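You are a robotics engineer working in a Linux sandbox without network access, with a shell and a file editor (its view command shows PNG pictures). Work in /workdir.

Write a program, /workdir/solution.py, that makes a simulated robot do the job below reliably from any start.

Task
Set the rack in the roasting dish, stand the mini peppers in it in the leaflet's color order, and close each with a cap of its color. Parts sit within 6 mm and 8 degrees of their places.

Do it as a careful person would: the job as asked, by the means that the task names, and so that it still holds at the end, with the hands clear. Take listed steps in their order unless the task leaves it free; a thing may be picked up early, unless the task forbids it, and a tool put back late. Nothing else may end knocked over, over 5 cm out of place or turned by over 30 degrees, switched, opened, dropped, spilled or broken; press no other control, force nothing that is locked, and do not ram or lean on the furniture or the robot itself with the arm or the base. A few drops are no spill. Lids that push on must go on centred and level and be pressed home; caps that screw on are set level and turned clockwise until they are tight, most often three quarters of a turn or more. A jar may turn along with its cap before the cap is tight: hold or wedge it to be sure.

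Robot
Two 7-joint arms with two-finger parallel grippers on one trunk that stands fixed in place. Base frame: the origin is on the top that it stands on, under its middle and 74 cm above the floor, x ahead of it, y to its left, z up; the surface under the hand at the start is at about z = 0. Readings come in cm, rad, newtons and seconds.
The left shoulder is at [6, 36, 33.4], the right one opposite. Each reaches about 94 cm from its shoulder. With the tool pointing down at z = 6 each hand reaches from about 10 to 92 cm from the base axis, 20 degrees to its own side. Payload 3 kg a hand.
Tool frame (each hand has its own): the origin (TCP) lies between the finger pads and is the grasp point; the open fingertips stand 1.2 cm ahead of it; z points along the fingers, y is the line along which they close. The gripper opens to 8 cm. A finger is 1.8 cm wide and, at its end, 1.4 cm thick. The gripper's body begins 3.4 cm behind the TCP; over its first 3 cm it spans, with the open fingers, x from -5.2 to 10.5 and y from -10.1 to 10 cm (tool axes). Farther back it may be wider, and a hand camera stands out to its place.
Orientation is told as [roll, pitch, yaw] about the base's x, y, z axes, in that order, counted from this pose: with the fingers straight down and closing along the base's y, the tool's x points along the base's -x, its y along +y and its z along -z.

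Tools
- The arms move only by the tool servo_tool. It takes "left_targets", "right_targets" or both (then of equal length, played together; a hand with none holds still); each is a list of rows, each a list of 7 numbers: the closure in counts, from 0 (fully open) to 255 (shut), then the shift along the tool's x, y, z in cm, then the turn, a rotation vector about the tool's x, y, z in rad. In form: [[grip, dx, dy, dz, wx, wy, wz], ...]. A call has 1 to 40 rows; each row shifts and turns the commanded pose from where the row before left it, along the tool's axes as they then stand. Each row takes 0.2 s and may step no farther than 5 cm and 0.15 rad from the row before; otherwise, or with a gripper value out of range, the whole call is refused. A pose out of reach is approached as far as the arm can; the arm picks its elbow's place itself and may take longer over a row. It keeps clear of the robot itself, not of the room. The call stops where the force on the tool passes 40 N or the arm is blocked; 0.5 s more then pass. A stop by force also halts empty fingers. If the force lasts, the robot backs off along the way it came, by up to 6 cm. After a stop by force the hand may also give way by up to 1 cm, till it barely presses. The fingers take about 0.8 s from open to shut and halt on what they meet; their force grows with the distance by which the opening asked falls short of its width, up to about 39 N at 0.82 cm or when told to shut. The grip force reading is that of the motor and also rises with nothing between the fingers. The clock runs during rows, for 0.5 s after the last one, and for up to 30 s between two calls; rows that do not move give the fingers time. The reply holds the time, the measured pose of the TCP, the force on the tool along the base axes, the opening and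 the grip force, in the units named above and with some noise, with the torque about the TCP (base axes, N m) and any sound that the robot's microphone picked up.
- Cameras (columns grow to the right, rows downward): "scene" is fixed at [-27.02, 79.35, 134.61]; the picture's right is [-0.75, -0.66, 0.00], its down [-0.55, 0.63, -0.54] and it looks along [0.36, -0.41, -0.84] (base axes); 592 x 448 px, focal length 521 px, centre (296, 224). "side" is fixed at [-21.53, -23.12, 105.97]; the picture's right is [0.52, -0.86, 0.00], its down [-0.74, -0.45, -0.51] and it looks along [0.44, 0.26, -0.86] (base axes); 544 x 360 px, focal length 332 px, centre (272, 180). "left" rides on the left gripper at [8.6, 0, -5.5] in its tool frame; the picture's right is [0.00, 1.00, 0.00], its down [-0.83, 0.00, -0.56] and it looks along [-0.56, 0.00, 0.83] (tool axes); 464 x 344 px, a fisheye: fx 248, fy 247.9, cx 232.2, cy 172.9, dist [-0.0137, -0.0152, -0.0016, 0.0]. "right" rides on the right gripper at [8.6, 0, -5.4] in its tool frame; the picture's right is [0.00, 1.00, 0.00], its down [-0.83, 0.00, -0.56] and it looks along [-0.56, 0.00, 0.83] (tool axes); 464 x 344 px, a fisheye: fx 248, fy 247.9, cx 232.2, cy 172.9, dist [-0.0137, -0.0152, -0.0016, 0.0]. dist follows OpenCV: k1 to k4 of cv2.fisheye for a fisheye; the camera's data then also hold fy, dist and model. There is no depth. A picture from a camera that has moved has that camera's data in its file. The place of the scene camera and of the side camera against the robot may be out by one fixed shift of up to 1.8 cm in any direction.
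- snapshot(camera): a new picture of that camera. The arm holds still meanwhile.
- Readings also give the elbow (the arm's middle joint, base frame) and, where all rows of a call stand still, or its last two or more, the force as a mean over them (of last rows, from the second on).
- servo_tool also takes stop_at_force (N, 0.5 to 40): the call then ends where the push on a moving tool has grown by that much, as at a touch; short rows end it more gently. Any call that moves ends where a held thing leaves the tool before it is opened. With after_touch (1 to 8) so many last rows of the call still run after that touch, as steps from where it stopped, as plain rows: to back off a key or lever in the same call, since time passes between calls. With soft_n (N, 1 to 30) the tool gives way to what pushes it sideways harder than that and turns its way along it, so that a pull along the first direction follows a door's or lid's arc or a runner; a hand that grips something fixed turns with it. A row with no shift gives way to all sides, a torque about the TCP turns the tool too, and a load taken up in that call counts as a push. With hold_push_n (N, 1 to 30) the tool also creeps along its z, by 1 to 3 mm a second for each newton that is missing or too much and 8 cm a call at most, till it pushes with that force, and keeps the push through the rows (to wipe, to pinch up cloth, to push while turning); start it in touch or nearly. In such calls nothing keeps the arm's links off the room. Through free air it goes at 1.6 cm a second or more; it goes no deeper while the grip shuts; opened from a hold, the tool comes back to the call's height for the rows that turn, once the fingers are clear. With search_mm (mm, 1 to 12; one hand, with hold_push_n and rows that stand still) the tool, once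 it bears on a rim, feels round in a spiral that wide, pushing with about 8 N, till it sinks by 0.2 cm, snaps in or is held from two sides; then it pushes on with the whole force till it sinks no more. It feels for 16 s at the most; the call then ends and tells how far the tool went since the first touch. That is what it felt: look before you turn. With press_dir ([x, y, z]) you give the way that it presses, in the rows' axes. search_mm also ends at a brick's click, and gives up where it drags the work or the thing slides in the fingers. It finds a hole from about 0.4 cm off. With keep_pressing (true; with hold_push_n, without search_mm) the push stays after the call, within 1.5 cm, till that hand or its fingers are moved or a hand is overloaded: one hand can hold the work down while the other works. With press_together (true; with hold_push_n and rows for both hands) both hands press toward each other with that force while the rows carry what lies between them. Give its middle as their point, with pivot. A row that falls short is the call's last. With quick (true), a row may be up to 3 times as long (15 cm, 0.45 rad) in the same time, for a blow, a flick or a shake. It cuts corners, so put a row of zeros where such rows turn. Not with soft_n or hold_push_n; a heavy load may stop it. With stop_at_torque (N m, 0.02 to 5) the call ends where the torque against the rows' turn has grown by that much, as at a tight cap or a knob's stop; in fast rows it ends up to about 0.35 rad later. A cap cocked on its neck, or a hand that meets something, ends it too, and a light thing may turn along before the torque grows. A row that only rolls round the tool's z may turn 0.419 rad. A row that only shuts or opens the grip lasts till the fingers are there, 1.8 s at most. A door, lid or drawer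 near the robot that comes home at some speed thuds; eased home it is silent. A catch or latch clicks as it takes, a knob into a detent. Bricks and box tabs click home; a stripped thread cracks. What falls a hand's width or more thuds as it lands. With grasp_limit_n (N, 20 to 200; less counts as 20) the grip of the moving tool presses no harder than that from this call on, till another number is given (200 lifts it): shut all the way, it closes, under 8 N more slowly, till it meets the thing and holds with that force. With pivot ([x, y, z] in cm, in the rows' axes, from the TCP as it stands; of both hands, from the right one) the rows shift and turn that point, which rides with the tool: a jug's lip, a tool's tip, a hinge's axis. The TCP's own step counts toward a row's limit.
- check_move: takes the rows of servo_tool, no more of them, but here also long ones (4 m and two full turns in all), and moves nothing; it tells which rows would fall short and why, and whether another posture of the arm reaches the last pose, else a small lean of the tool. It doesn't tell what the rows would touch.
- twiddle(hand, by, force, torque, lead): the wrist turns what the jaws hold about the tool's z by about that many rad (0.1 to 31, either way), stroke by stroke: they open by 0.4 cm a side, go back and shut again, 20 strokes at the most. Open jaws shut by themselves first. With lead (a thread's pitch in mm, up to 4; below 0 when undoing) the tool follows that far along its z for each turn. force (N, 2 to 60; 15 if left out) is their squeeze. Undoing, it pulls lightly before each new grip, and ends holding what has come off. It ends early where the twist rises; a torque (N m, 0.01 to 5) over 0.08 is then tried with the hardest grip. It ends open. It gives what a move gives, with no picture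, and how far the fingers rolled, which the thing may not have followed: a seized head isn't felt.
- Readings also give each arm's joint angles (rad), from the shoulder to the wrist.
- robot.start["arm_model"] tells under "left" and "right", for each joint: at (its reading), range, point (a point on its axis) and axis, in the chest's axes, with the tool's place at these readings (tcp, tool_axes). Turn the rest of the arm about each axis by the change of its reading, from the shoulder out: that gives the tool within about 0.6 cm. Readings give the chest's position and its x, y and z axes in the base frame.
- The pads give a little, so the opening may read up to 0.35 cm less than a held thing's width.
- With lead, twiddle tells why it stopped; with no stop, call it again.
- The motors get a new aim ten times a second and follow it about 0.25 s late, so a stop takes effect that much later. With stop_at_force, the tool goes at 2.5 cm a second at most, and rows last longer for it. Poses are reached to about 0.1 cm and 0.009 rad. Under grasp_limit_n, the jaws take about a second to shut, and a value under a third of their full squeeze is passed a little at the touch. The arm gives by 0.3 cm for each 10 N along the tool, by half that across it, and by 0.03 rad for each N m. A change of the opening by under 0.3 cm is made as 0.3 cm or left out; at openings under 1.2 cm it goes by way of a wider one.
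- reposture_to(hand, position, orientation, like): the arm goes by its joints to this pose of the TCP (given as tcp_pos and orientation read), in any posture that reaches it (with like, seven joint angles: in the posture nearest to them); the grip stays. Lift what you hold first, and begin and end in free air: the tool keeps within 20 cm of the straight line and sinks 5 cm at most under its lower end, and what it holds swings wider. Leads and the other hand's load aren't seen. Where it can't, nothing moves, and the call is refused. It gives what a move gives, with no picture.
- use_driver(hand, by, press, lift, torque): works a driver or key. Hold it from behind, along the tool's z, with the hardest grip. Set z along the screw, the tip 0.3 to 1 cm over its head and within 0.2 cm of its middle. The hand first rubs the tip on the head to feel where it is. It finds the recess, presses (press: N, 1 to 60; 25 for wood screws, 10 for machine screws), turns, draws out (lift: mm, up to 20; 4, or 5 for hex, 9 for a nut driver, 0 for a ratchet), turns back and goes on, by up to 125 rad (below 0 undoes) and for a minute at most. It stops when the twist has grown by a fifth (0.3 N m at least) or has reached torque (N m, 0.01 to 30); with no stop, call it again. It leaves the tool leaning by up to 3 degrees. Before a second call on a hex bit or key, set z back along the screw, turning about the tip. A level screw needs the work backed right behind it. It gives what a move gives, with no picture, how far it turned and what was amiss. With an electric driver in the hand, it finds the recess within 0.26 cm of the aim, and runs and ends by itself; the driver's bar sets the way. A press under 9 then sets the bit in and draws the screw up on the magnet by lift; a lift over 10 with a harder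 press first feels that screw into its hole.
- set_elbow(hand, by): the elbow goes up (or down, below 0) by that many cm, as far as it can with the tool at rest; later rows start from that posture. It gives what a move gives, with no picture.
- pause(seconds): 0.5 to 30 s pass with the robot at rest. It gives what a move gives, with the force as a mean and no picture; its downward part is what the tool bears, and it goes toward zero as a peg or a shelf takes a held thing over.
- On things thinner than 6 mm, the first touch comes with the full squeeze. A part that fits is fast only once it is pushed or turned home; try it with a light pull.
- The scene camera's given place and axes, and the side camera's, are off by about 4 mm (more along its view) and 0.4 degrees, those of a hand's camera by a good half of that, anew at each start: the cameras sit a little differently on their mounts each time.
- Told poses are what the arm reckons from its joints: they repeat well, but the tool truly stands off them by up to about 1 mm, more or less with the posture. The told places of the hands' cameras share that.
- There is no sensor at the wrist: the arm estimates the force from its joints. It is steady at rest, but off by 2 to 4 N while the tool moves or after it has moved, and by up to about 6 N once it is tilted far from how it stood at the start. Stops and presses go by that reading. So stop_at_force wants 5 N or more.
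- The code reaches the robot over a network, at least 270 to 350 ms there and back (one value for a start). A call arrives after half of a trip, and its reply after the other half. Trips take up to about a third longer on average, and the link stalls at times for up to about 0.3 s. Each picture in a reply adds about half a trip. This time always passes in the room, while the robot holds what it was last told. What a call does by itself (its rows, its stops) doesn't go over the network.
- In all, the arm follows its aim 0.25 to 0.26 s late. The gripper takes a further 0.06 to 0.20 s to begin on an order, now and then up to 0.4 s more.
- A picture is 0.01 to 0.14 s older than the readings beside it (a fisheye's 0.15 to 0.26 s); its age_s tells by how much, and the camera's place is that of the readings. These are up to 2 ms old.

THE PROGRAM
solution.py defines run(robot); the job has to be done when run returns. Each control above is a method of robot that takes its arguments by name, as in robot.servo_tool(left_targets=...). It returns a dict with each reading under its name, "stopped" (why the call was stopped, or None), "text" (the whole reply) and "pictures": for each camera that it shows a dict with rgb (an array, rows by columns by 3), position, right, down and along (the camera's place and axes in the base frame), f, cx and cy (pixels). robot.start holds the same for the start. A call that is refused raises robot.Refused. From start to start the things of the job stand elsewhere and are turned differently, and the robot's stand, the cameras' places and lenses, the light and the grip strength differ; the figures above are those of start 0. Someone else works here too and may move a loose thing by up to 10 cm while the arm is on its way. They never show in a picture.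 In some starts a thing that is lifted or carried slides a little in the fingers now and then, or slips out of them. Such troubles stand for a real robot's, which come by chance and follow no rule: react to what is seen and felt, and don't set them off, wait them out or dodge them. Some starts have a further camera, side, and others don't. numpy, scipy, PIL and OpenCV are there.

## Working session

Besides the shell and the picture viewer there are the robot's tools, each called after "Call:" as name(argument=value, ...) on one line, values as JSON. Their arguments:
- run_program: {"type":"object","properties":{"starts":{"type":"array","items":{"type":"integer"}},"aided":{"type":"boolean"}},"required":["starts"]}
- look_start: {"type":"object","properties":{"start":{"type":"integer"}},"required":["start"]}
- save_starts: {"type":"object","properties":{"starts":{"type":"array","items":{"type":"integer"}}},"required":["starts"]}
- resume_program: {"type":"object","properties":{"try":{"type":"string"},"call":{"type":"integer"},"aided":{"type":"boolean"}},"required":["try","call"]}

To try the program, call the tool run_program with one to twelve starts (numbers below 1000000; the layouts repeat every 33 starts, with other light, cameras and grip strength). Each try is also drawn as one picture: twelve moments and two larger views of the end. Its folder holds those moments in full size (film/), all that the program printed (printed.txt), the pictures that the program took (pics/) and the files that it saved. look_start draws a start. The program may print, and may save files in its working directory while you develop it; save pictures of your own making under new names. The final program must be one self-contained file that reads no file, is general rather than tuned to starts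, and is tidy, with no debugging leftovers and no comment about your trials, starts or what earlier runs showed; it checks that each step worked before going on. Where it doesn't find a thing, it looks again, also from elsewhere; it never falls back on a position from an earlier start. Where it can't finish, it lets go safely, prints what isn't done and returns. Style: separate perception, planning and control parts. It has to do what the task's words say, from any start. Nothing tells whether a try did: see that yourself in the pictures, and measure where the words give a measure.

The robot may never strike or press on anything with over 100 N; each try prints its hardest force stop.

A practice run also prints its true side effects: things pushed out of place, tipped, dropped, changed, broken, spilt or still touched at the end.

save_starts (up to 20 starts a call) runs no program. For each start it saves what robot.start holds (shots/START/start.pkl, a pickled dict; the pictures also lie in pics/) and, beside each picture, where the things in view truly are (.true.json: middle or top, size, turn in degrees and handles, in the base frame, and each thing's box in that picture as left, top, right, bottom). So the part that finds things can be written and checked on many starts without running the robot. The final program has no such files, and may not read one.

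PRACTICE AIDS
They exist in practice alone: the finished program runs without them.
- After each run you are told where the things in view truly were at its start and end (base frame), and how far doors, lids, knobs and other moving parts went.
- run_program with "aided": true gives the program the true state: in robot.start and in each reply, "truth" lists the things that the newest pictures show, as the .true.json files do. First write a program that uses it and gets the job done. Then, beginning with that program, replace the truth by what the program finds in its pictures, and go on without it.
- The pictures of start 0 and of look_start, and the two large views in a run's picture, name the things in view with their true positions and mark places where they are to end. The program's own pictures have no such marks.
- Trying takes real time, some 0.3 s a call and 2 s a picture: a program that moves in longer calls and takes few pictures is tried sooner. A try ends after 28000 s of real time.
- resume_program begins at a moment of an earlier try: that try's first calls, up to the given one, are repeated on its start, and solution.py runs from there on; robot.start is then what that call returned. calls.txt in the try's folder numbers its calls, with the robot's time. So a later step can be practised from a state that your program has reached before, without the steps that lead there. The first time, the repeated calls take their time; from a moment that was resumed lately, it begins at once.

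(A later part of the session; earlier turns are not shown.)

```bash
cd /workdir && cat src/80_job.py
```

```text
# ----------------------------------------------------------------------------------------------
# The job
# ----------------------------------------------------------------------------------------------

OVERVIEWS = ((36, -28), (38, 18), (38, 62))
SEARCH_SPOTS = ((22, -8), (24, -40), (52, -38), (50, -10), (20, 20), (24, 60), (54, 56), (46, 76), (40, 36))
TOUCH, STRIDE, PATIENCE = 8.0, 1.3, 12
SQUEEZE = {RACK: 40, PEPPER: 20, CAP: 20}


@dataclass
class Load:
    """A part in a hand, with its pose in the tool's frame."""
    pick: Stop
    part: Part
    in_tool: np.ndarray
    width: float

    @property
    def hand(self):
        return self.pick.hand


class Job:
    """Looks, plans and moves in turn, always going on from what the pictures last showed."""

    def __init__(self, robot):
        self.control, self.world = Control(robot), World()
        self.arms = self.control.arms
        self.mounts = {hand: np.eye(4) for hand in HANDS}
        self.casts = {hand: [] for hand in HANDS}       # the colour cast of each picture so far
        self.shunned = {hand: [] for hand in HANDS}     # postures from which something failed
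        self.rests, self.recent, self.load = {}, [], None
        self.last_spot, self.unfound = None, 0          # of the part in work; parts that a search missed
        self.approved = False                           # by a last look at the filled dish
        self.rng = np.random.default_rng(0)

    # Moving about ------------------------------------------------------------------------------

    def holds(self, hand):
        return self.load is not None and self.load.hand == hand

    def holds_rack(self):
        return self.load is not None and self.load.part.shape is RACK

    def carried(self):
        return replace(self.load.part, pose=self.control.tool(self.load.hand) @ self.load.in_tool)

    def space(self, hand):
        solids = world_solids(self.world)
        if self.load and not self.holds(hand):
            solids += part_solids(self.carried())
        return Space(self.arms, hand, self.control.postures(), solids)

    def spheres(self, hand):
        spheres = hand_balls(self.control.gap(hand))
        if self.holds(hand):
            return np.vstack([spheres, placed(self.load.in_tool, part_balls(self.load.part.shape))])
        return spheres

    def planner(self):
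        return Planner(self.arms, self.control.postures(), self.rests, self.shunned)

    def go(self, hand, goal):
        """Take the arm to a posture along a free path."""
        barred = []
        level = 0.35 if self.holds(hand) and self.holds_rack() else None
        for _ in range(5):
            space = self.space(hand)
            if travel(space.q, goal) < 0.05:
                return
            path = space.route(goal, self.spheres(hand), self.rng, barred, level)
            if path is None:
                break
            for q in path:
                if not self.stride_to(hand, q):
                    barred.append((self.control.postures()[hand], q))
                    break
            if space.arm.akin(self.control.postures()[hand], goal):
                return
        self.shunned[hand].append(goal)
        raise NoWay(f"the {hand} arm found no free way")

    def stride_to(self, hand, goal):
        """Go straight to a posture, in strides too short for the robot to pick a way of its own."""
        start = self.control.postures()[hand]
        for q in np.linspace(start, goal, 2 + int(np.abs(goal - start).max() / STRIDE))[1:]:
            before = self.control.postures()[hand]
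            if not self.control.repose(hand, q):
                return False
            self.check_move(hand, before)
            if not self.arms[hand].akin(self.control.postures()[hand], q):
                return False
        return True

    def make_room_for(self, hand):
        other = other_hand(hand)
        if other in self.rests and not self.holds(other):
            self.go(other, self.rests[other])

    def slide(self, hand, goal):
        before = self.control.postures()[hand]
        self.control.slide(hand, goal)
        self.check_move(hand, before)

    def lift(self, stop):
        self.slide(stop.hand, raised(self.control.tool(stop.hand), stop.rise))

    def check_move(self, hand, before):
        """After a bump, go back to where the move began and keep away from there."""
        bumped, arm = self.control.bumped(), self.arms[hand]
        if bumped:
            arm.bumps.append(arm.link_balls(self.control.postures()[hand])[0])
            self.control.repose(hand, before)
        self.check_load()
        if bumped:
            raise NoWay(f"the {hand} arm met something")

    def check_load(self):
        if self.load is None:
            return
        if not self.control.lost_hold() and self.control.gap(self.load.hand) > 0.5 * self.load.width:
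            return
        hand, part = self.load.hand, self.carried()
        self.load, self.recent, self.last_spot = None, [], part.centre[:2]
        self.control.open(hand)
        if part.shape is RACK:
            self.world.rack = flat_pose(*part.centre[:2], yaw_of(part.pose))
            self.world.doubts |= {"dish", "rack"}
        raise StepFailed(f"the {part} slipped out of the fingers")

    # Looking -----------------------------------------------------------------------------------

    def picture(self, hand):
        """A picture from where the hand is; it also shows how the hand holds its load."""
        control, load = self.control, self.load
        screens = screen_solids(self.arms, hand, control.postures())
        if self.world.leaflet is not None:
            screens += leaflet_solids(self.world.leaflet)
        view = View(control.picture(hand), hand, control.tool(hand), control.gap(hand), self.mounts[hand],
                    screens, self.casts[hand])
        self.casts[hand].append(view.cast)
        if self.holds(hand):
            seen = find_in_hand(self.world, view, self.carried())
            load.part = seen
            if seen.score > 0.5:
                load.in_tool = np.linalg.inv(view.tool) @ seen.pose
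        if load:
            mark_carried(view, self.carried())
        return view

    def take_in(self, view, dish_confirmed=True):
        update_parts(self.world, view, self.recent, dish_confirmed)
        self.recent = self.recent[-3:] + [view]

    def look(self, hand):
        self.study(self.picture(hand))

    def study(self, view):
        """Update the world by a new picture, and clear up any doubt that it raises."""
        dish_confirmed = update_furnishings(self.world, view)
        if not self.world.doubts:
            self.take_in(view, dish_confirmed)
        self.clear_up()

    def clear_up(self):
        """Find the dish and the rack anew, from above, if they may have been moved."""
        world = self.world
        if world.doubts and self.holds_rack():
            self.go(self.load.hand, self.load.pick.hover)
        for name in sorted(world.doubts):
            find_again = find_dish_again if name == "dish" else find_rack_again
            for heading, distance in ((0.0, 34), (0.7, 34), (-0.7, 42), (0.0, 34)):
                hand = self.aim(getattr(world, name)[:3, 3], distance, slant=0.2, heading=heading)
                view = hand and self.picture(hand)
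                if view and find_again(world, view):
                    self.take_in(view)
                    break
                self.recent = []
            world.doubts.remove(name)

    def lookers(self, point):
        """The hands that could look at a point, the handiest first."""
        if self.load:
            return [other_hand(self.load.hand) if self.holds_rack() else self.load.hand]
        return sorted(HANDS, key=lambda hand: abs(np.linalg.norm(self.arms[hand].shoulder[:2] - point[:2]) - 30))

    def aim(self, target, distance, hands=None, **options):
        """Bring a hand's camera to bear on a point. Gives that hand, or None."""
        target = np.array(target, float)
        for hand in hands or self.lookers(target):
            self.make_room_for(hand)
            for q in self.space(hand).lookouts(target, distance, self.spheres(hand), **options):
                with suppress(NoWay):
                    self.go(hand, q)
                    return hand
        return None

    def look_at(self, target, distance, **options):
        hand = self.aim(target, distance, **options)
        if hand:
            self.look(hand)

    # Getting to know the table -----------------------------------------------------------------

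    def survey(self):
        views = self.find_furnishings()
        self.rests = {hand: self.space(hand).rest(self.world.corner) for hand in HANDS}
        self.read_leaflet()
        for hand in self.lookers(self.world.rack[:3, 3])[::-1]:
            views += self.calibrate(hand)
        for view in views:
            remount([view], self.mounts[view.hand])
            view.screens += leaflet_solids(self.world.leaflet)
            self.take_in(view)
        for _, board in self.world.boards:
            for heading in (-0.7, 0.7):
                self.look_at(board[:3, 3], 32, slant=0.35, heading=heading)

    def find_furnishings(self):
        world, views = self.world, []
        for count, spot in enumerate(OVERVIEWS + SEARCH_SPOTS, 1):
            hand = self.aim((*spot, 0), 42, ["left" if spot[1] > 0 else "right"], slant=0.2, heading=0.0)
            views += [self.picture(hand)] if hand else []
            if count >= len(OVERVIEWS):
                find_furnishings(world, views)
                found = all(T is not None for T in (world.rack, world.dish, world.leaflet))
                if found and (len(world.boards) == len(BOARD_HALVES) or count > 6):
                    return views
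        raise StepFailed("the dish, the rack or the leaflet is not to be seen")

    def calibrate(self, hand):
        """Find how the hand's camera sits, from pictures of the dish with the hand turned."""
        for _ in range(3):
            views = [self.picture(hand) for heading in (-1.4, 0.0, 1.4)
                     if self.aim(self.world.dish[:3, 3], 30, [hand], slant=0.1, heading=heading)]
            if len(views) < 2:
                break
            find_dish_again(self.world, views[1])
            mount, dish = calibrate(views, self.world.dish)
            if min(support(DISH_EDGES, [view], dish) for view in views) > GOOD_SUPPORT:
                self.mounts[hand], self.world.dish = mount, dish
                return views
        return []

    def read_leaflet(self):
        for across, distance in ((-12, 24), (-12, 18), (0, 32), (10, 24)):
            hand = self.aim(apply(self.world.leaflet, [on_sheet(across, 7.0)])[0], distance, HANDS[::-1],
                            slant=0.6, heading=yaw_of(self.world.leaflet))
            self.world.order = hand and read_order(self.picture(hand), self.world.leaflet)
            if self.world.order:
                return
        raise StepFailed("the leaflet's colour order can't be read")

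    def search(self, shape):
        """Look round the table, first where the last part was, until every open hole has its part."""
        heading = self.rng.uniform(-0.8, 0.8)
        spots = sorted((self.world.dish[:2, 3], *OVERVIEWS, *SEARCH_SPOTS),
                       key=lambda spot: np.linalg.norm(spot - self.last_spot))
        for spot in (self.last_spot, *spots):
            self.look_at((*spot, 0), 34, slant=0.15, heading=heading)
            for part in list(self.world.parts):
                if not part.proven and np.linalg.norm(part.centre[:2] - spot) < 25.0 and self.world.missing(shape):
                    self.make_sure_of(part)
            self.unfound = self.world.missing(shape)
            if not self.unfound:
                return

    def is_fresh(self, part):
        return part in self.world.parts and any(view in part.views for view in self.recent[-3:])

    def look_closely_at(self, part):
        self.look_at(part.centre, 22, slant=0.45, away_from=part.views[-1].eye if part.views else None)

    def make_sure_of(self, part):
        """Look at a part from close by and from another side, unless it has just been seen well."""
        if part in self.world.parts and not (self.is_fresh(part) and len(part.views) > 1 and part.score > GOOD_MATCH):
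            self.look_closely_at(part)

    # Carrying ----------------------------------------------------------------------------------

    def is_above(self, stop):
        return self.arms[stop.hand].akin(self.control.postures()[stop.hand], stop.hover, HOVER_PLAY)

    def hover_over(self, stop):
        self.make_room_for(stop.hand)
        self.go(stop.hand, stop.hover)
        if not self.load:
            self.control.open(stop.hand, stop.gap)
        self.look(stop.hand)

    def line_up(self, transfer, goals):
        """Go over the part and look, until the hand is above the grip that is planned for what it saw."""
        part = transfer.part
        for attempt in range(4):
            self.hover_over(transfer.pick)
            if part.shape is RACK:
                part = self.world.rack_part()
            elif attempt == 0:
                self.make_sure_of(part)
            if part.shape is not RACK and not self.is_fresh(part):
                raise StepFailed(f"the {part} is not where it was")
            pick, transfer = transfer.pick, self.planner().transfer(self.world, part, goals(part), [transfer.pick.hand])
            if transfer is None:
                self.shunned[pick.hand].append(pick.hover)
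                raise StepFailed(f"the {part} can't be taken as it lies")
            if self.is_above(transfer.pick):
                return transfer
        raise StepFailed(f"no steady way to take the {part} was found")

    def take(self, transfer):
        pick, part, control = transfer.pick, transfer.part, self.control
        hand = pick.hand
        control.open(hand, pick.gap)
        self.slide(hand, raised(pick.tool, min(pick.rise, HOVER - 3)))
        if control.lower(hand, pick.tool, TOUCH) > 0.35:
            self.back_off(transfer, f"a finger touched something on its way to the {part}")
        gap = control.close(hand, SQUEEZE[part.shape])
        in_tool = pick.skew @ np.linalg.inv(control.tool(hand)) @ part.pose
        endwise = in_tool[1, 2]     # if so, one pad sinks into the pepper's mouth
        if not -0.7 - 0.7 * abs(endwise) < gap - transfer.width < 0.3:
            self.back_off(transfer, f"the fingers closed to {gap:.1f} cm on the {part}")
        sunk = (transfer.width - gap) * endwise
        in_tool[1, 3] += sunk / 2 - apply(in_tool, [part.shape.middle * UP])[0, 1]
        self.load, self.recent = Load(pick, part, in_tool, gap + 2 * abs(sunk)), []
        self.world = self.world.without(part)
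        self.lift(pick)

    def back_off(self, transfer, reason):
        pick = transfer.pick
        self.control.open(pick.hand, pick.gap)
        self.lift(pick)
        self.shunned[pick.hand].append(pick.hover)
        self.recent = []
        if transfer.part.shape is RACK:
            self.world.doubts.add("rack")
        self.look(pick.hand)
        raise StepFailed(reason)

    def plan_place(self, goals):
        load = self.load
        return self.planner().place(self.world, load.hand, load.part, np.linalg.inv(load.in_tool), load.width, goals)

    def put(self, goals):
        """Carry the load over one of its goals(part), look, set it down and let go."""
        hand, control, looked = self.load.hand, self.control, False
        for _ in range(8):
            place = self.plan_place(goals(self.load.part))
            if place is None:
                break
            if not (looked and self.is_above(place)):
                with suppress(NoWay):
                    self.hover_over(place)
                    if self.holds_rack():
                        self.look_at(self.world.dish[:3, 3], 34, slant=0.8)
                    looked = True
                continue
            end = raised(place.tool, 0.3 if on_a_pepper(self.load.part.shape, place.part_pose) else -0.05)
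            self.slide(hand, raised(end, HOVER - 2))
            short = control.lower(hand, end, TOUCH)
            self.check_load()
            if short < 0.4:
                return self.release(place)
            self.slide(hand, raised(place.tool, HOVER))
            self.shunned[hand].append(place.hover)
            if self.holds_rack():
                self.world.doubts.add("dish")
            looked = False
        raise StepFailed(f"the {self.load.part} could not be set down there")

    def release(self, stop):
        """Let go, draw up and see that the part has stayed behind."""
        load, part = self.load, replace(self.carried(), views=[], score=GOOD_MATCH, proven=True)
        self.control.open(load.hand, stop.gap)
        self.load, self.recent, self.last_spot = None, [], part.centre[:2]
        if part.shape is RACK:
            level = DISH_FLOOR * within(self.world.dish, (2.0, 2.0), part.centre)
            self.world.rack = flat_pose(*part.pose[:2, 3], yaw_of(part.pose), level)
        else:
            pepper = self.world.pepper_under(part)
            part.pose = atop(pepper) if pepper else part.pose
            self.world.parts.append(part)
        self.lift(stop)
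        view = self.picture(load.hand)
        if clings(self.world, view, replace(part, pose=view.tool @ load.in_tool)):
            if self.control.close(load.hand, SQUEEZE[part.shape]) > 0.5 * load.width:
                self.load, self.world = load, self.world.without(part)
                raise StepFailed(f"the {part} clung to a finger")
            self.control.open(load.hand, stop.gap)
        self.study(view)

    def put_aside(self):
        """Set the load down on a free spot, or else back where it came from."""
        part = self.carried()
        for upright in () if part.shape is RACK else (True, False):
            for goals in set_down_poses(self.world, part, self.arms, part.centre, upright):
                if self.plan_place(goals):
                    return self.put(lambda _: goals)
        hand, pick = self.load.hand, self.load.pick
        self.make_room_for(hand)
        self.go(hand, pick.hover)
        self.control.lower(hand, pick.tool, TOUCH)
        return self.release(pick)

    # The steps ---------------------------------------------------------------------------------

    def carry_out(self, move):
        def goals(part):
            poses = move.goals(self.world, part)
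            if poses is None:
                raise StepFailed(f"the {part} need not go there after all")
            return poses

        self.last_spot = move.transfer.part.centre[:2]
        self.take(self.line_up(move.transfer, goals))
        if self.holds_rack():
            self.look(self.load.hand)
        self.put(goals)

    def step(self):
        self.clear_up()
        shape = self.world.next_shape()
        if self.load:
            return self.put_aside()
        if not self.world.undone():
            return self.inspect()
        if shape is not RACK and (self.world.missing(shape) > self.unfound or not self.world.loose(shape)):
            self.search(shape)
        move = self.planner().next_move(self.world)
        if move is None:
            for part in self.world.loose(shape):
                self.look_closely_at(part)
            raise StepFailed(f"no {shape.name} can be brought to its place")
        return self.carry_out(move)

    def inspect(self):
        """Check the filled dish from low down, where a cocked cap shows best, and from above."""
        views = []
        for slant, heading in ((1.0, -0.6), (1.0, 0.6), (0.3, 0.0)):
            hand = self.aim(self.world.dish[:3, 3] + 5 * UP, 25, slant=slant, heading=heading)
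            views += [self.picture(hand)] if hand else []
        if views:
            self.study(views[-1])
            check_caps(self.world, views)
        self.approved = not self.world.undone()

    def work(self):
        self.survey()
        fewest, idle, told = len(self.world.undone()), 0, None
        while not self.approved and idle < PATIENCE:
            try:
                self.step()
            except StepFailed as reason:
                if str(reason) != told:
                    told = str(reason)
                    print(f"Trying again: {told}.")
            left = len(self.world.undone())
            fewest, idle = (left, 0) if left < fewest else (fewest, idle + 1)

    def stand_back(self):
        """Put down what is still held, and draw both arms clear."""
        for _ in range(3):
            with suppress(StepFailed):
                if self.load:
                    self.put_aside()
                for hand in self.rests:
                    self.go(hand, self.rests[hand])
                return


def run(robot):
    job = Job(robot)
    try:
        job.work()
    except StepFailed as reason:
        print(f"Giving up: {reason}.")
    job.stand_back()
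    undone = job.world.undone()
    print(f"Not in place: {', '.join(undone)}." if undone else "The job is done.")
```

```bash
cd /workdir && cat src/35_eyes.py src/10_model.py
```

```text
# ----------------------------------------------------------------------------------------------
# Perception: keeping the world up to date
# ----------------------------------------------------------------------------------------------

FAIR_SUPPORT, GOOD_SUPPORT, FAIR_LIKENESS = 0.4, 0.5, 0.6
STAYS_PUT = springs((0.2, 0.2, 1e-3), (1e-4, 1e-4, 0.015))
ANYHOW = springs((5.0, 5.0, 2.0), (0.15, 0.15, 0.3))


def table_spots(yaws):
    return grid(np.arange(10, 72, 2), np.arange(-64, 92, 2), np.radians(yaws))


def find_furnishings(world, views):
    """Look for whichever of rack, dish, walls, leaflet and boards is still unknown."""
    def if_likely(outline, T):
        return T if T is not None and likeness(outline, views, T) > FAIR_LIKENESS else None

    any_way = table_spots(np.arange(-180, 0, 7.5))
    if world.rack is None:
        world.rack = if_likely(RACK_EDGES, locate(RACK_EDGES, views, any_way))
    if world.dish is None:
        dish = locate(DISH_EDGES, views, clear_of([world.rack], any_way))
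        world.dish = None if dish is None else if_likely(DISH_EDGES, best_lengthwise(views, dish))
    world.corner = find_corner(views)
    if world.leaflet is None:
        spots = table_spots(np.arange(-45, 46, 7.5))
        spots = spots[(spots[:, 0] > 26) & (spots[:, 0] < world.corner[0] - 10)]
        world.leaflet = if_likely(SHEET_EDGES, locate(SHEET_EDGES, views, spots))
    while world.rack is not None and world.dish is not None:
        spots = clear_of([world.rack, world.dish, *dict(world.boards).values()], any_way)
        found = {half: if_likely(outline, locate(outline, views, spots))
                 for half, outline in BOARD_EDGES.items() if half not in dict(world.boards)}
        found = [(half, T) for half, T in found.items() if T is not None]
        if not found:
            break
        world.boards.append(max(found, key=lambda board: likeness(BOARD_EDGES[board[0]], views, board[1])))


def sighting(outline, view, T, enough):
    """The pose as a new picture sharpens it, and whether the picture confirms it (None: can't tell)."""
    distance = np.linalg.norm(T[:3, 3] - view.eye)
    if distance > 48.0 or tally(outline, [view], T)[1] < 25:
        return T, None
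    sharper = refine_outline(outline, [view], T, STAYS_PUT, (0.6, 0.4, 0.3))
    hits, in_sight = tally(outline, [view], sharper, clarity=0.5)
    if hits < enough * in_sight:
        return T, False if distance < 40.0 else None
    return sharper if distance < 40.0 else T, True


def update_furnishings(world, view):
    """Sharpen dish and rack by a picture, or doubt them. Gives whether it shows the dish unmoved."""
    mark(view, view.crowded, world, world.parts)
    seated, verdicts = world.rack_seated(), {}
    if world.rack is not None:
        rack, verdicts["rack"] = sighting(RACK_EDGES_IN_DISH if seated else RACK_EDGES_ANYWHERE, view, world.rack, 0.8)
        if seated:
            world.dish = rack @ np.linalg.inv(world.rack) @ world.dish
        world.rack = rack
    dish, verdicts["dish"] = sighting(DISH_EDGES, view, world.dish, 0.55)
    if not world.filled():
        world.dish = dish
    if seated and verdicts["rack"]:
        return True
    world.doubts |= {name for name, verdict in verdicts.items() if verdict is False}
    return bool(verdicts["dish"])


def spots_round(T):
    shifts = np.arange(-12, 13, 1.5)
    return grid(shifts, shifts, np.radians(np.arange(-30, 31, 6))) + (*T[:2, 3], yaw_of(T))


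def shift_between(T, other):
    """About how far the ends of a long thing lie apart at two poses."""
    return np.linalg.norm(difference(T, other) * (1, 1, 1, 15, 15, 15))


def find_dish_again(world, view):
    """Find the dish near its last place; what is in it has gone along. Gives whether it had stayed."""
    view.crowded[:] = 0
    stayed = refine_outline(DISH_EDGES, [view], world.dish, STAYS_PUT, (0.6, 0.4, 0.3))
    dish = locate(DISH_EDGES, [view], spots_round(world.dish))
    dish = best_lengthwise([view], stayed if dish is None else dish)
    if dish_merit([view], dish) < dish_merit([view], stayed) + 0.15:
        dish = stayed
    if support(DISH_EDGES, [view], dish) < FAIR_SUPPORT:
        return False
    moved, move = shift_between(dish, world.dish) > 0.6, dish @ np.linalg.inv(world.dish)
    if moved:
        world.rack = move @ world.rack if world.rack_seated() else world.rack
        for part in filter(world.in_dish, world.parts):
            part.pose, part.views = move @ part.pose, []
    if moved or not world.filled():
        world.dish = dish
    return not moved


def find_rack_again(world, view):
    """Find the rack near its last place, be it on something. Gives whether it had stayed."""
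    if world.filled():
        return find_dish_again(world, view)
    x, y, yaw = *world.rack[:2, 3], yaw_of(world.rack)
    starts = [world.rack, locate(RACK_EDGES, [view], spots_round(world.rack)), raised(world.dish, DISH_FLOOR)]
    starts += [flat_pose(x + dx, y + dy, yaw, z) for dx, dy, z in grid((-2, 0, 2), (-2, 0, 2), (0.5, 3.0))]
    fits = [refine_outline(RACK_EDGES_ANYWHERE, [view], T, ANYHOW, (1.5, 1.5, 1.0, 0.7, 0.5, 0.3))
            for T in starts if T is not None]
    rack = max(fits, key=partial(support, RACK_EDGES_ANYWHERE, [view]))
    if support(RACK_EDGES_ANYWHERE, [view], rack) < GOOD_SUPPORT:
        return False
    if tilt_of(rack) < 0.03 and rack[2, 3] < 0.9:
        level = DISH_FLOOR * within(world.dish, (2.0, 2.0), rack[:3, 3])
        rack = refine_outline(RACK_EDGES_ANYWHERE, [view], flat_pose(*rack[:2, 3], yaw_of(rack), level))
    moved, world.rack = shift_between(rack, world.rack) > 0.8, rack
    return not moved


def find_in_hand(world, view, part):
    """A carried part as the picture of the hand that holds it shows it; it may have slid or swung."""
    if part.shape is RACK:
        stiffness = springs((0.4, 0.4, 0.4), (0.05, 0.05, 0.1))

        def fit(start):
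            T = refine_outline(RACK_EDGES_ANYWHERE, [view], start, stiffness, (1.0, 0.7, 0.5, 0.3, 0.2, 0.2))
            return replace(part, pose=T, score=support(RACK_EDGES_ANYWHERE, [view], T))

        return best_after_slides(fit, view.tool, part.pose, (0, 0.6), (0, -0.12, 0.12), enough=0.8)

    stiffness = springs((0.3, 0.1, 0.3), (0.1, 0.25, 0.1), view.tool[:3, :3])
    spin = np.r_[0, 0, 0, part.pose[:3, 2]]
    stiffness -= 0.98 * np.outer(stiffness @ spin, stiffness @ spin) / (spin @ stiffness @ spin)
    backdrop = Backdrop(replace(world, rack=None), view, part, world.parts)

    def fit(start):
        reaches = (0.8, 0.6, 0.4, 0.3, 0.2, 0.2)
        return fit_part(replace(part, pose=start), [backdrop], reaches, lambda _: start, stiffness)

    drops = (0, 0.7, 1.4, 2.1) if part.shape is PEPPER else (0, 0.5)
    seen = best_after_slides(fit, view.tool, part.pose, drops, (0, -0.3, 0.3), enough=0.9)
    seen.add_tint(backdrop.tint(seen) * (seen.score > FAIR_MATCH))
    return seen


def best_after_slides(fit, tool, T, drops, swings, enough):
    """The fit from a held pose or, if clearly better, from where a slide in the fingers would leave it."""
    best = None
    for swing, drop in grid(swings, drops):
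        seen = fit(raised(tool @ pose(rotation=turn((0, 1, 0), swing)) @ np.linalg.inv(tool) @ T, -drop))
        if best is None or seen.score > best.score + 0.05:
            best = seen
        if best.score > enough:
            break
    return best


def clings(world, view, part):
    """Whether a part that was let go is still where the hand held it, on one finger or the other."""
    backdrop = Backdrop(replace(world, rack=None), view, part, [])
    return part.shape is not RACK and any(
        backdrop.match(replace(part, pose=pose(side * view.tool[:3, 1]) @ part.pose)) > 0.6 for side in (-0.6, 0, 0.6))


def mark_carried(view, part):
    """Rule the carried part out of a picture, so that it isn't taken for something on the table."""
    points = grid(*[(-half - 0.3, half + 0.3) for half in RACK_HALF], (0, RACK_TOP))
    if part.shape is RACK:
        points = apply(part.pose, np.linspace(points[:, None], points[None], 9).reshape(-1, 3))
    else:
        points = part.centre + 1.15 * (body_points(part) - part.centre)
    if view.faces(part.centre):
        view.fill(view.carried, points, 1)


# ----------------------------------------------------------------------------------------------
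# The things of the job
# ----------------------------------------------------------------------------------------------

COLOURS = ("red", "orange", "yellow", "green")

DISH_HALF, DISH_RIM, DISH_FLOOR, DISH_WALL = (17.25, 9.5), 3.4, 0.4, 0.3
RACK_HALF, RACK_TOP = (16.65, 8.9), 2.4
KNOB_RADIUS, KNOB_TOP = 0.87, 5.0
HOLES, HOLE_RADIUS = grid((4.3, -4.3), (12.0, 4.0, -4.0, -12.0))[:, ::-1], 2.55
BOARD_HALVES, BOARD_TOP = ((16.4, 8.95), (15.85, 8.0)), 1.0
SHEET_WIDTH, SHEET_HEIGHT, SHEET_LEAN, SHEET_FOOT = 42.0, 29.7, np.radians(25), 20.0
PLAN_SCALE = (0.304, 0.318)     # of the leaflet's drawing of the rack from above


@dataclass(frozen=True, eq=False)
class Shape:
    """A kind of part. Its origin is the middle of its bottom, and its z points to its top."""
    name: str
    middle: float           # height of its middle
    profile: tuple = ()     # (height, radius) of the coloured skin, which has four lobes
    rests: tuple = (0.0,)   # tilts at which it lies still


RACK = Shape("rack", RACK_TOP)
PEPPER = Shape("pepper", 2.9, ((0.0, 1.25), (0.35, 1.74), (1.1, 2.07), (2.4, 2.36), (4.2, 2.55), (5.6, 2.5)),
               rests=(0.0, np.radians(85), np.pi))
CAP = Shape("cap", 1.2, ((0.7, 2.39), (1.2, 2.37), (1.67, 2.11), (2.03, 1.42)),
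            rests=(0.0, np.radians(27), np.radians(130)))
PLUG, CALYX, STEM = ((0.0, 1.35), (0.7, 1.65)), ((1.9, 1.0),), ((2.2, 0.5), (3.9, 0.8))
PEPPER_HEIGHT, LOBES = 5.6, 0.028
MOUTH = ((PEPPER_HEIGHT, 1.94),)


@dataclass(eq=False)
class Part:
    shape: Shape
    colour: str
    pose: np.ndarray
    views: list = field(default_factory=list)   # the latest pictures that show it at this pose
    score: float = 0.0                          # how well it matched them, up to 1
    proven: bool = False                        # seen well from two places, or held
    tint: float = 0.0                           # the evidence that it is orange rather than red

    @property
    def centre(self):
        return self.pose[:3, 3] + self.shape.middle * self.pose[:3, 2]

    @property
    def oddness(self):
        """From 0 at a tilt at which the part lies still to 1 at one at which it needs a prop."""
        return np.clip(np.abs(np.array(self.shape.rests) - tilt_of(self.pose)).min() / 0.3 - 0.5, 0, 1)

    @property
    def credit(self):
        return self.score - 0.15 * self.oddness

    def become(self, other):
        vars(self).update(vars(other))

    def add_tint(self, tint):
        self.tint += tint
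        if self.colour in ("red", "orange"):
            self.colour = "orange" if self.tint > 0 else "red"

    def __str__(self):
        return f"{self.colour} {self.shape.name}"


def atop(pepper):
    """The pose of a cap that closes an upright pepper."""
    mouth = apply(pepper.pose, [(0, 0, PEPPER_HEIGHT)])[0]
    return flat_pose(*mouth[:2], yaw_of(pepper.pose), DISH_FLOOR + PEPPER_HEIGHT - PLUG[1][0])


@dataclass
class World:
    """What is known of the table. Dish, rack and boards have their x along their long side."""
    corner: np.ndarray = field(default_factory=lambda: np.array([66.0, -51.0]))
    leaflet: np.ndarray = None
    order: list = None                              # the colour of each hole
    dish: np.ndarray = None
    rack: np.ndarray = None                         # None while it is carried
    boards: list = field(default_factory=list)      # (half sizes, pose)
    parts: list = field(default_factory=list)       # the peppers and caps that are not being carried
    doubts: set = field(default_factory=set)        # "dish" or "rack", if it may have been moved

    def without(self, part):
        return replace(self, rack=None if part.shape is RACK else self.rack,
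                       parts=[other for other in self.parts if other is not part])

    def rack_part(self):
        return Part(RACK, "steel", self.rack)

    def rack_seated(self):
        if self.rack is None:
            return False
        miss = to_local(self.dish, self.rack[:3, 3]) - DISH_FLOOR * UP
        return np.all(np.abs(miss) < (0.9, 0.9, 0.3)) and tilt_of(self.rack) < 0.02

    def in_dish(self, part):
        return within(self.dish, DISH_HALF, part.centre)

    def in_a_hole(self, part):
        """Whether the part is a pepper that stands on the dish's floor in one of the rack's holes."""
        return (part.shape is PEPPER and self.rack_seated() and tilt_of(part.pose) < 0.25
                and part.pose[2, 3] < DISH_FLOOR + 1.0
                and np.linalg.norm(to_local(self.rack, part.centre)[:2] - HOLES, axis=1).min() < 1.2)

    def filled(self):
        """Whether peppers stand in the rack; it then can only move along with the dish."""
        return any(map(self.in_a_hole, self.parts))

    def is_capped(self, part):
        return part.shape is PEPPER and any(
            cap.shape is CAP and np.linalg.norm(to_local(part.pose, cap.centre) - (PEPPER_HEIGHT + 0.5) * UP) < 2.0
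            for cap in self.parts)

    def pepper_under(self, part):
        """If the part is a cap that sits on a pepper in a hole, be it cocked: that pepper."""
        if part.shape is CAP and tilt_of(part.pose) < 0.6:
            for pepper in filter(self.in_a_hole, self.parts):
                if np.linalg.norm(to_local(atop(pepper), part.centre) - CAP.middle * UP) < 1.5:
                    return pepper
        return None

    def seat(self, shape, hole):
        """Where the pepper of a hole belongs, or its cap."""
        if shape is PEPPER:
            return flat_pose(*apply(self.rack, [(*HOLES[hole], 0)])[0, :2], yaw_of(self.rack), DISH_FLOOR)
        return atop(self.seated(PEPPER, hole))

    def aim(self, shape, hole):
        """A seat, shifted within its play so that the offsets of rack, pepper and cap don't add up."""
        seat = self.seat(shape, hole)
        shifts = apply(self.dish, np.c_[HOLES, np.zeros(len(HOLES))]) - seat[:3, 3] * (1, 1, 0)
        shift = 0.5 * min(shifts, key=np.linalg.norm)
        return pose(shift * min(1.0, 0.15 / (np.linalg.norm(shift) + 1e-9))) @ seat

    def seated(self, shape, hole):
        """The part that sits as it should at a hole, or None."""
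        if not self.rack_seated() or (shape is CAP and not self.seated(PEPPER, hole)):
            return None
        seat = self.seat(shape, hole)
        for part in self.parts:
            miss = part.centre - apply(seat, [(0, 0, shape.middle)])[0]
            if (part.shape is shape and part.colour == self.order[hole] and np.linalg.norm(miss[:2]) < 0.9
                    and abs(miss[2]) < 0.5 and tilt_of(part.pose) < np.radians(8)):
                return part
        return None

    def open_holes(self, shape):
        return [hole for hole in range(len(HOLES)) if not self.seated(shape, hole)]

    def loose(self, shape):
        """The parts of a shape that have yet to be placed: of each colour the likeliest two in all."""
        placed = [self.seated(shape, hole) for hole in range(len(HOLES))]
        loose = []
        for colour in COLOURS:
            alike = [part for part in self.parts if part.shape is shape and part.colour == colour]
            alike.sort(key=lambda part: (part not in placed, not part.proven, -part.score))
            loose += [part for part in alike[:self.order.count(colour)] if part not in placed]
        return loose

    def missing(self, shape):
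        return len(self.open_holes(shape)) - sum(part.proven for part in self.loose(shape))

    def next_shape(self):
        if not self.rack_seated():
            return RACK
        return PEPPER if self.open_holes(PEPPER) else CAP

    def undone(self):
        if self.order is None:
            return ["the rack", "all peppers", "all caps"]
        return ["the rack"] * (not self.rack_seated()) + [
            f"{self.order[hole]} {shape.name} {hole + 1}" for shape in (PEPPER, CAP) for hole in self.open_holes(shape)]
```

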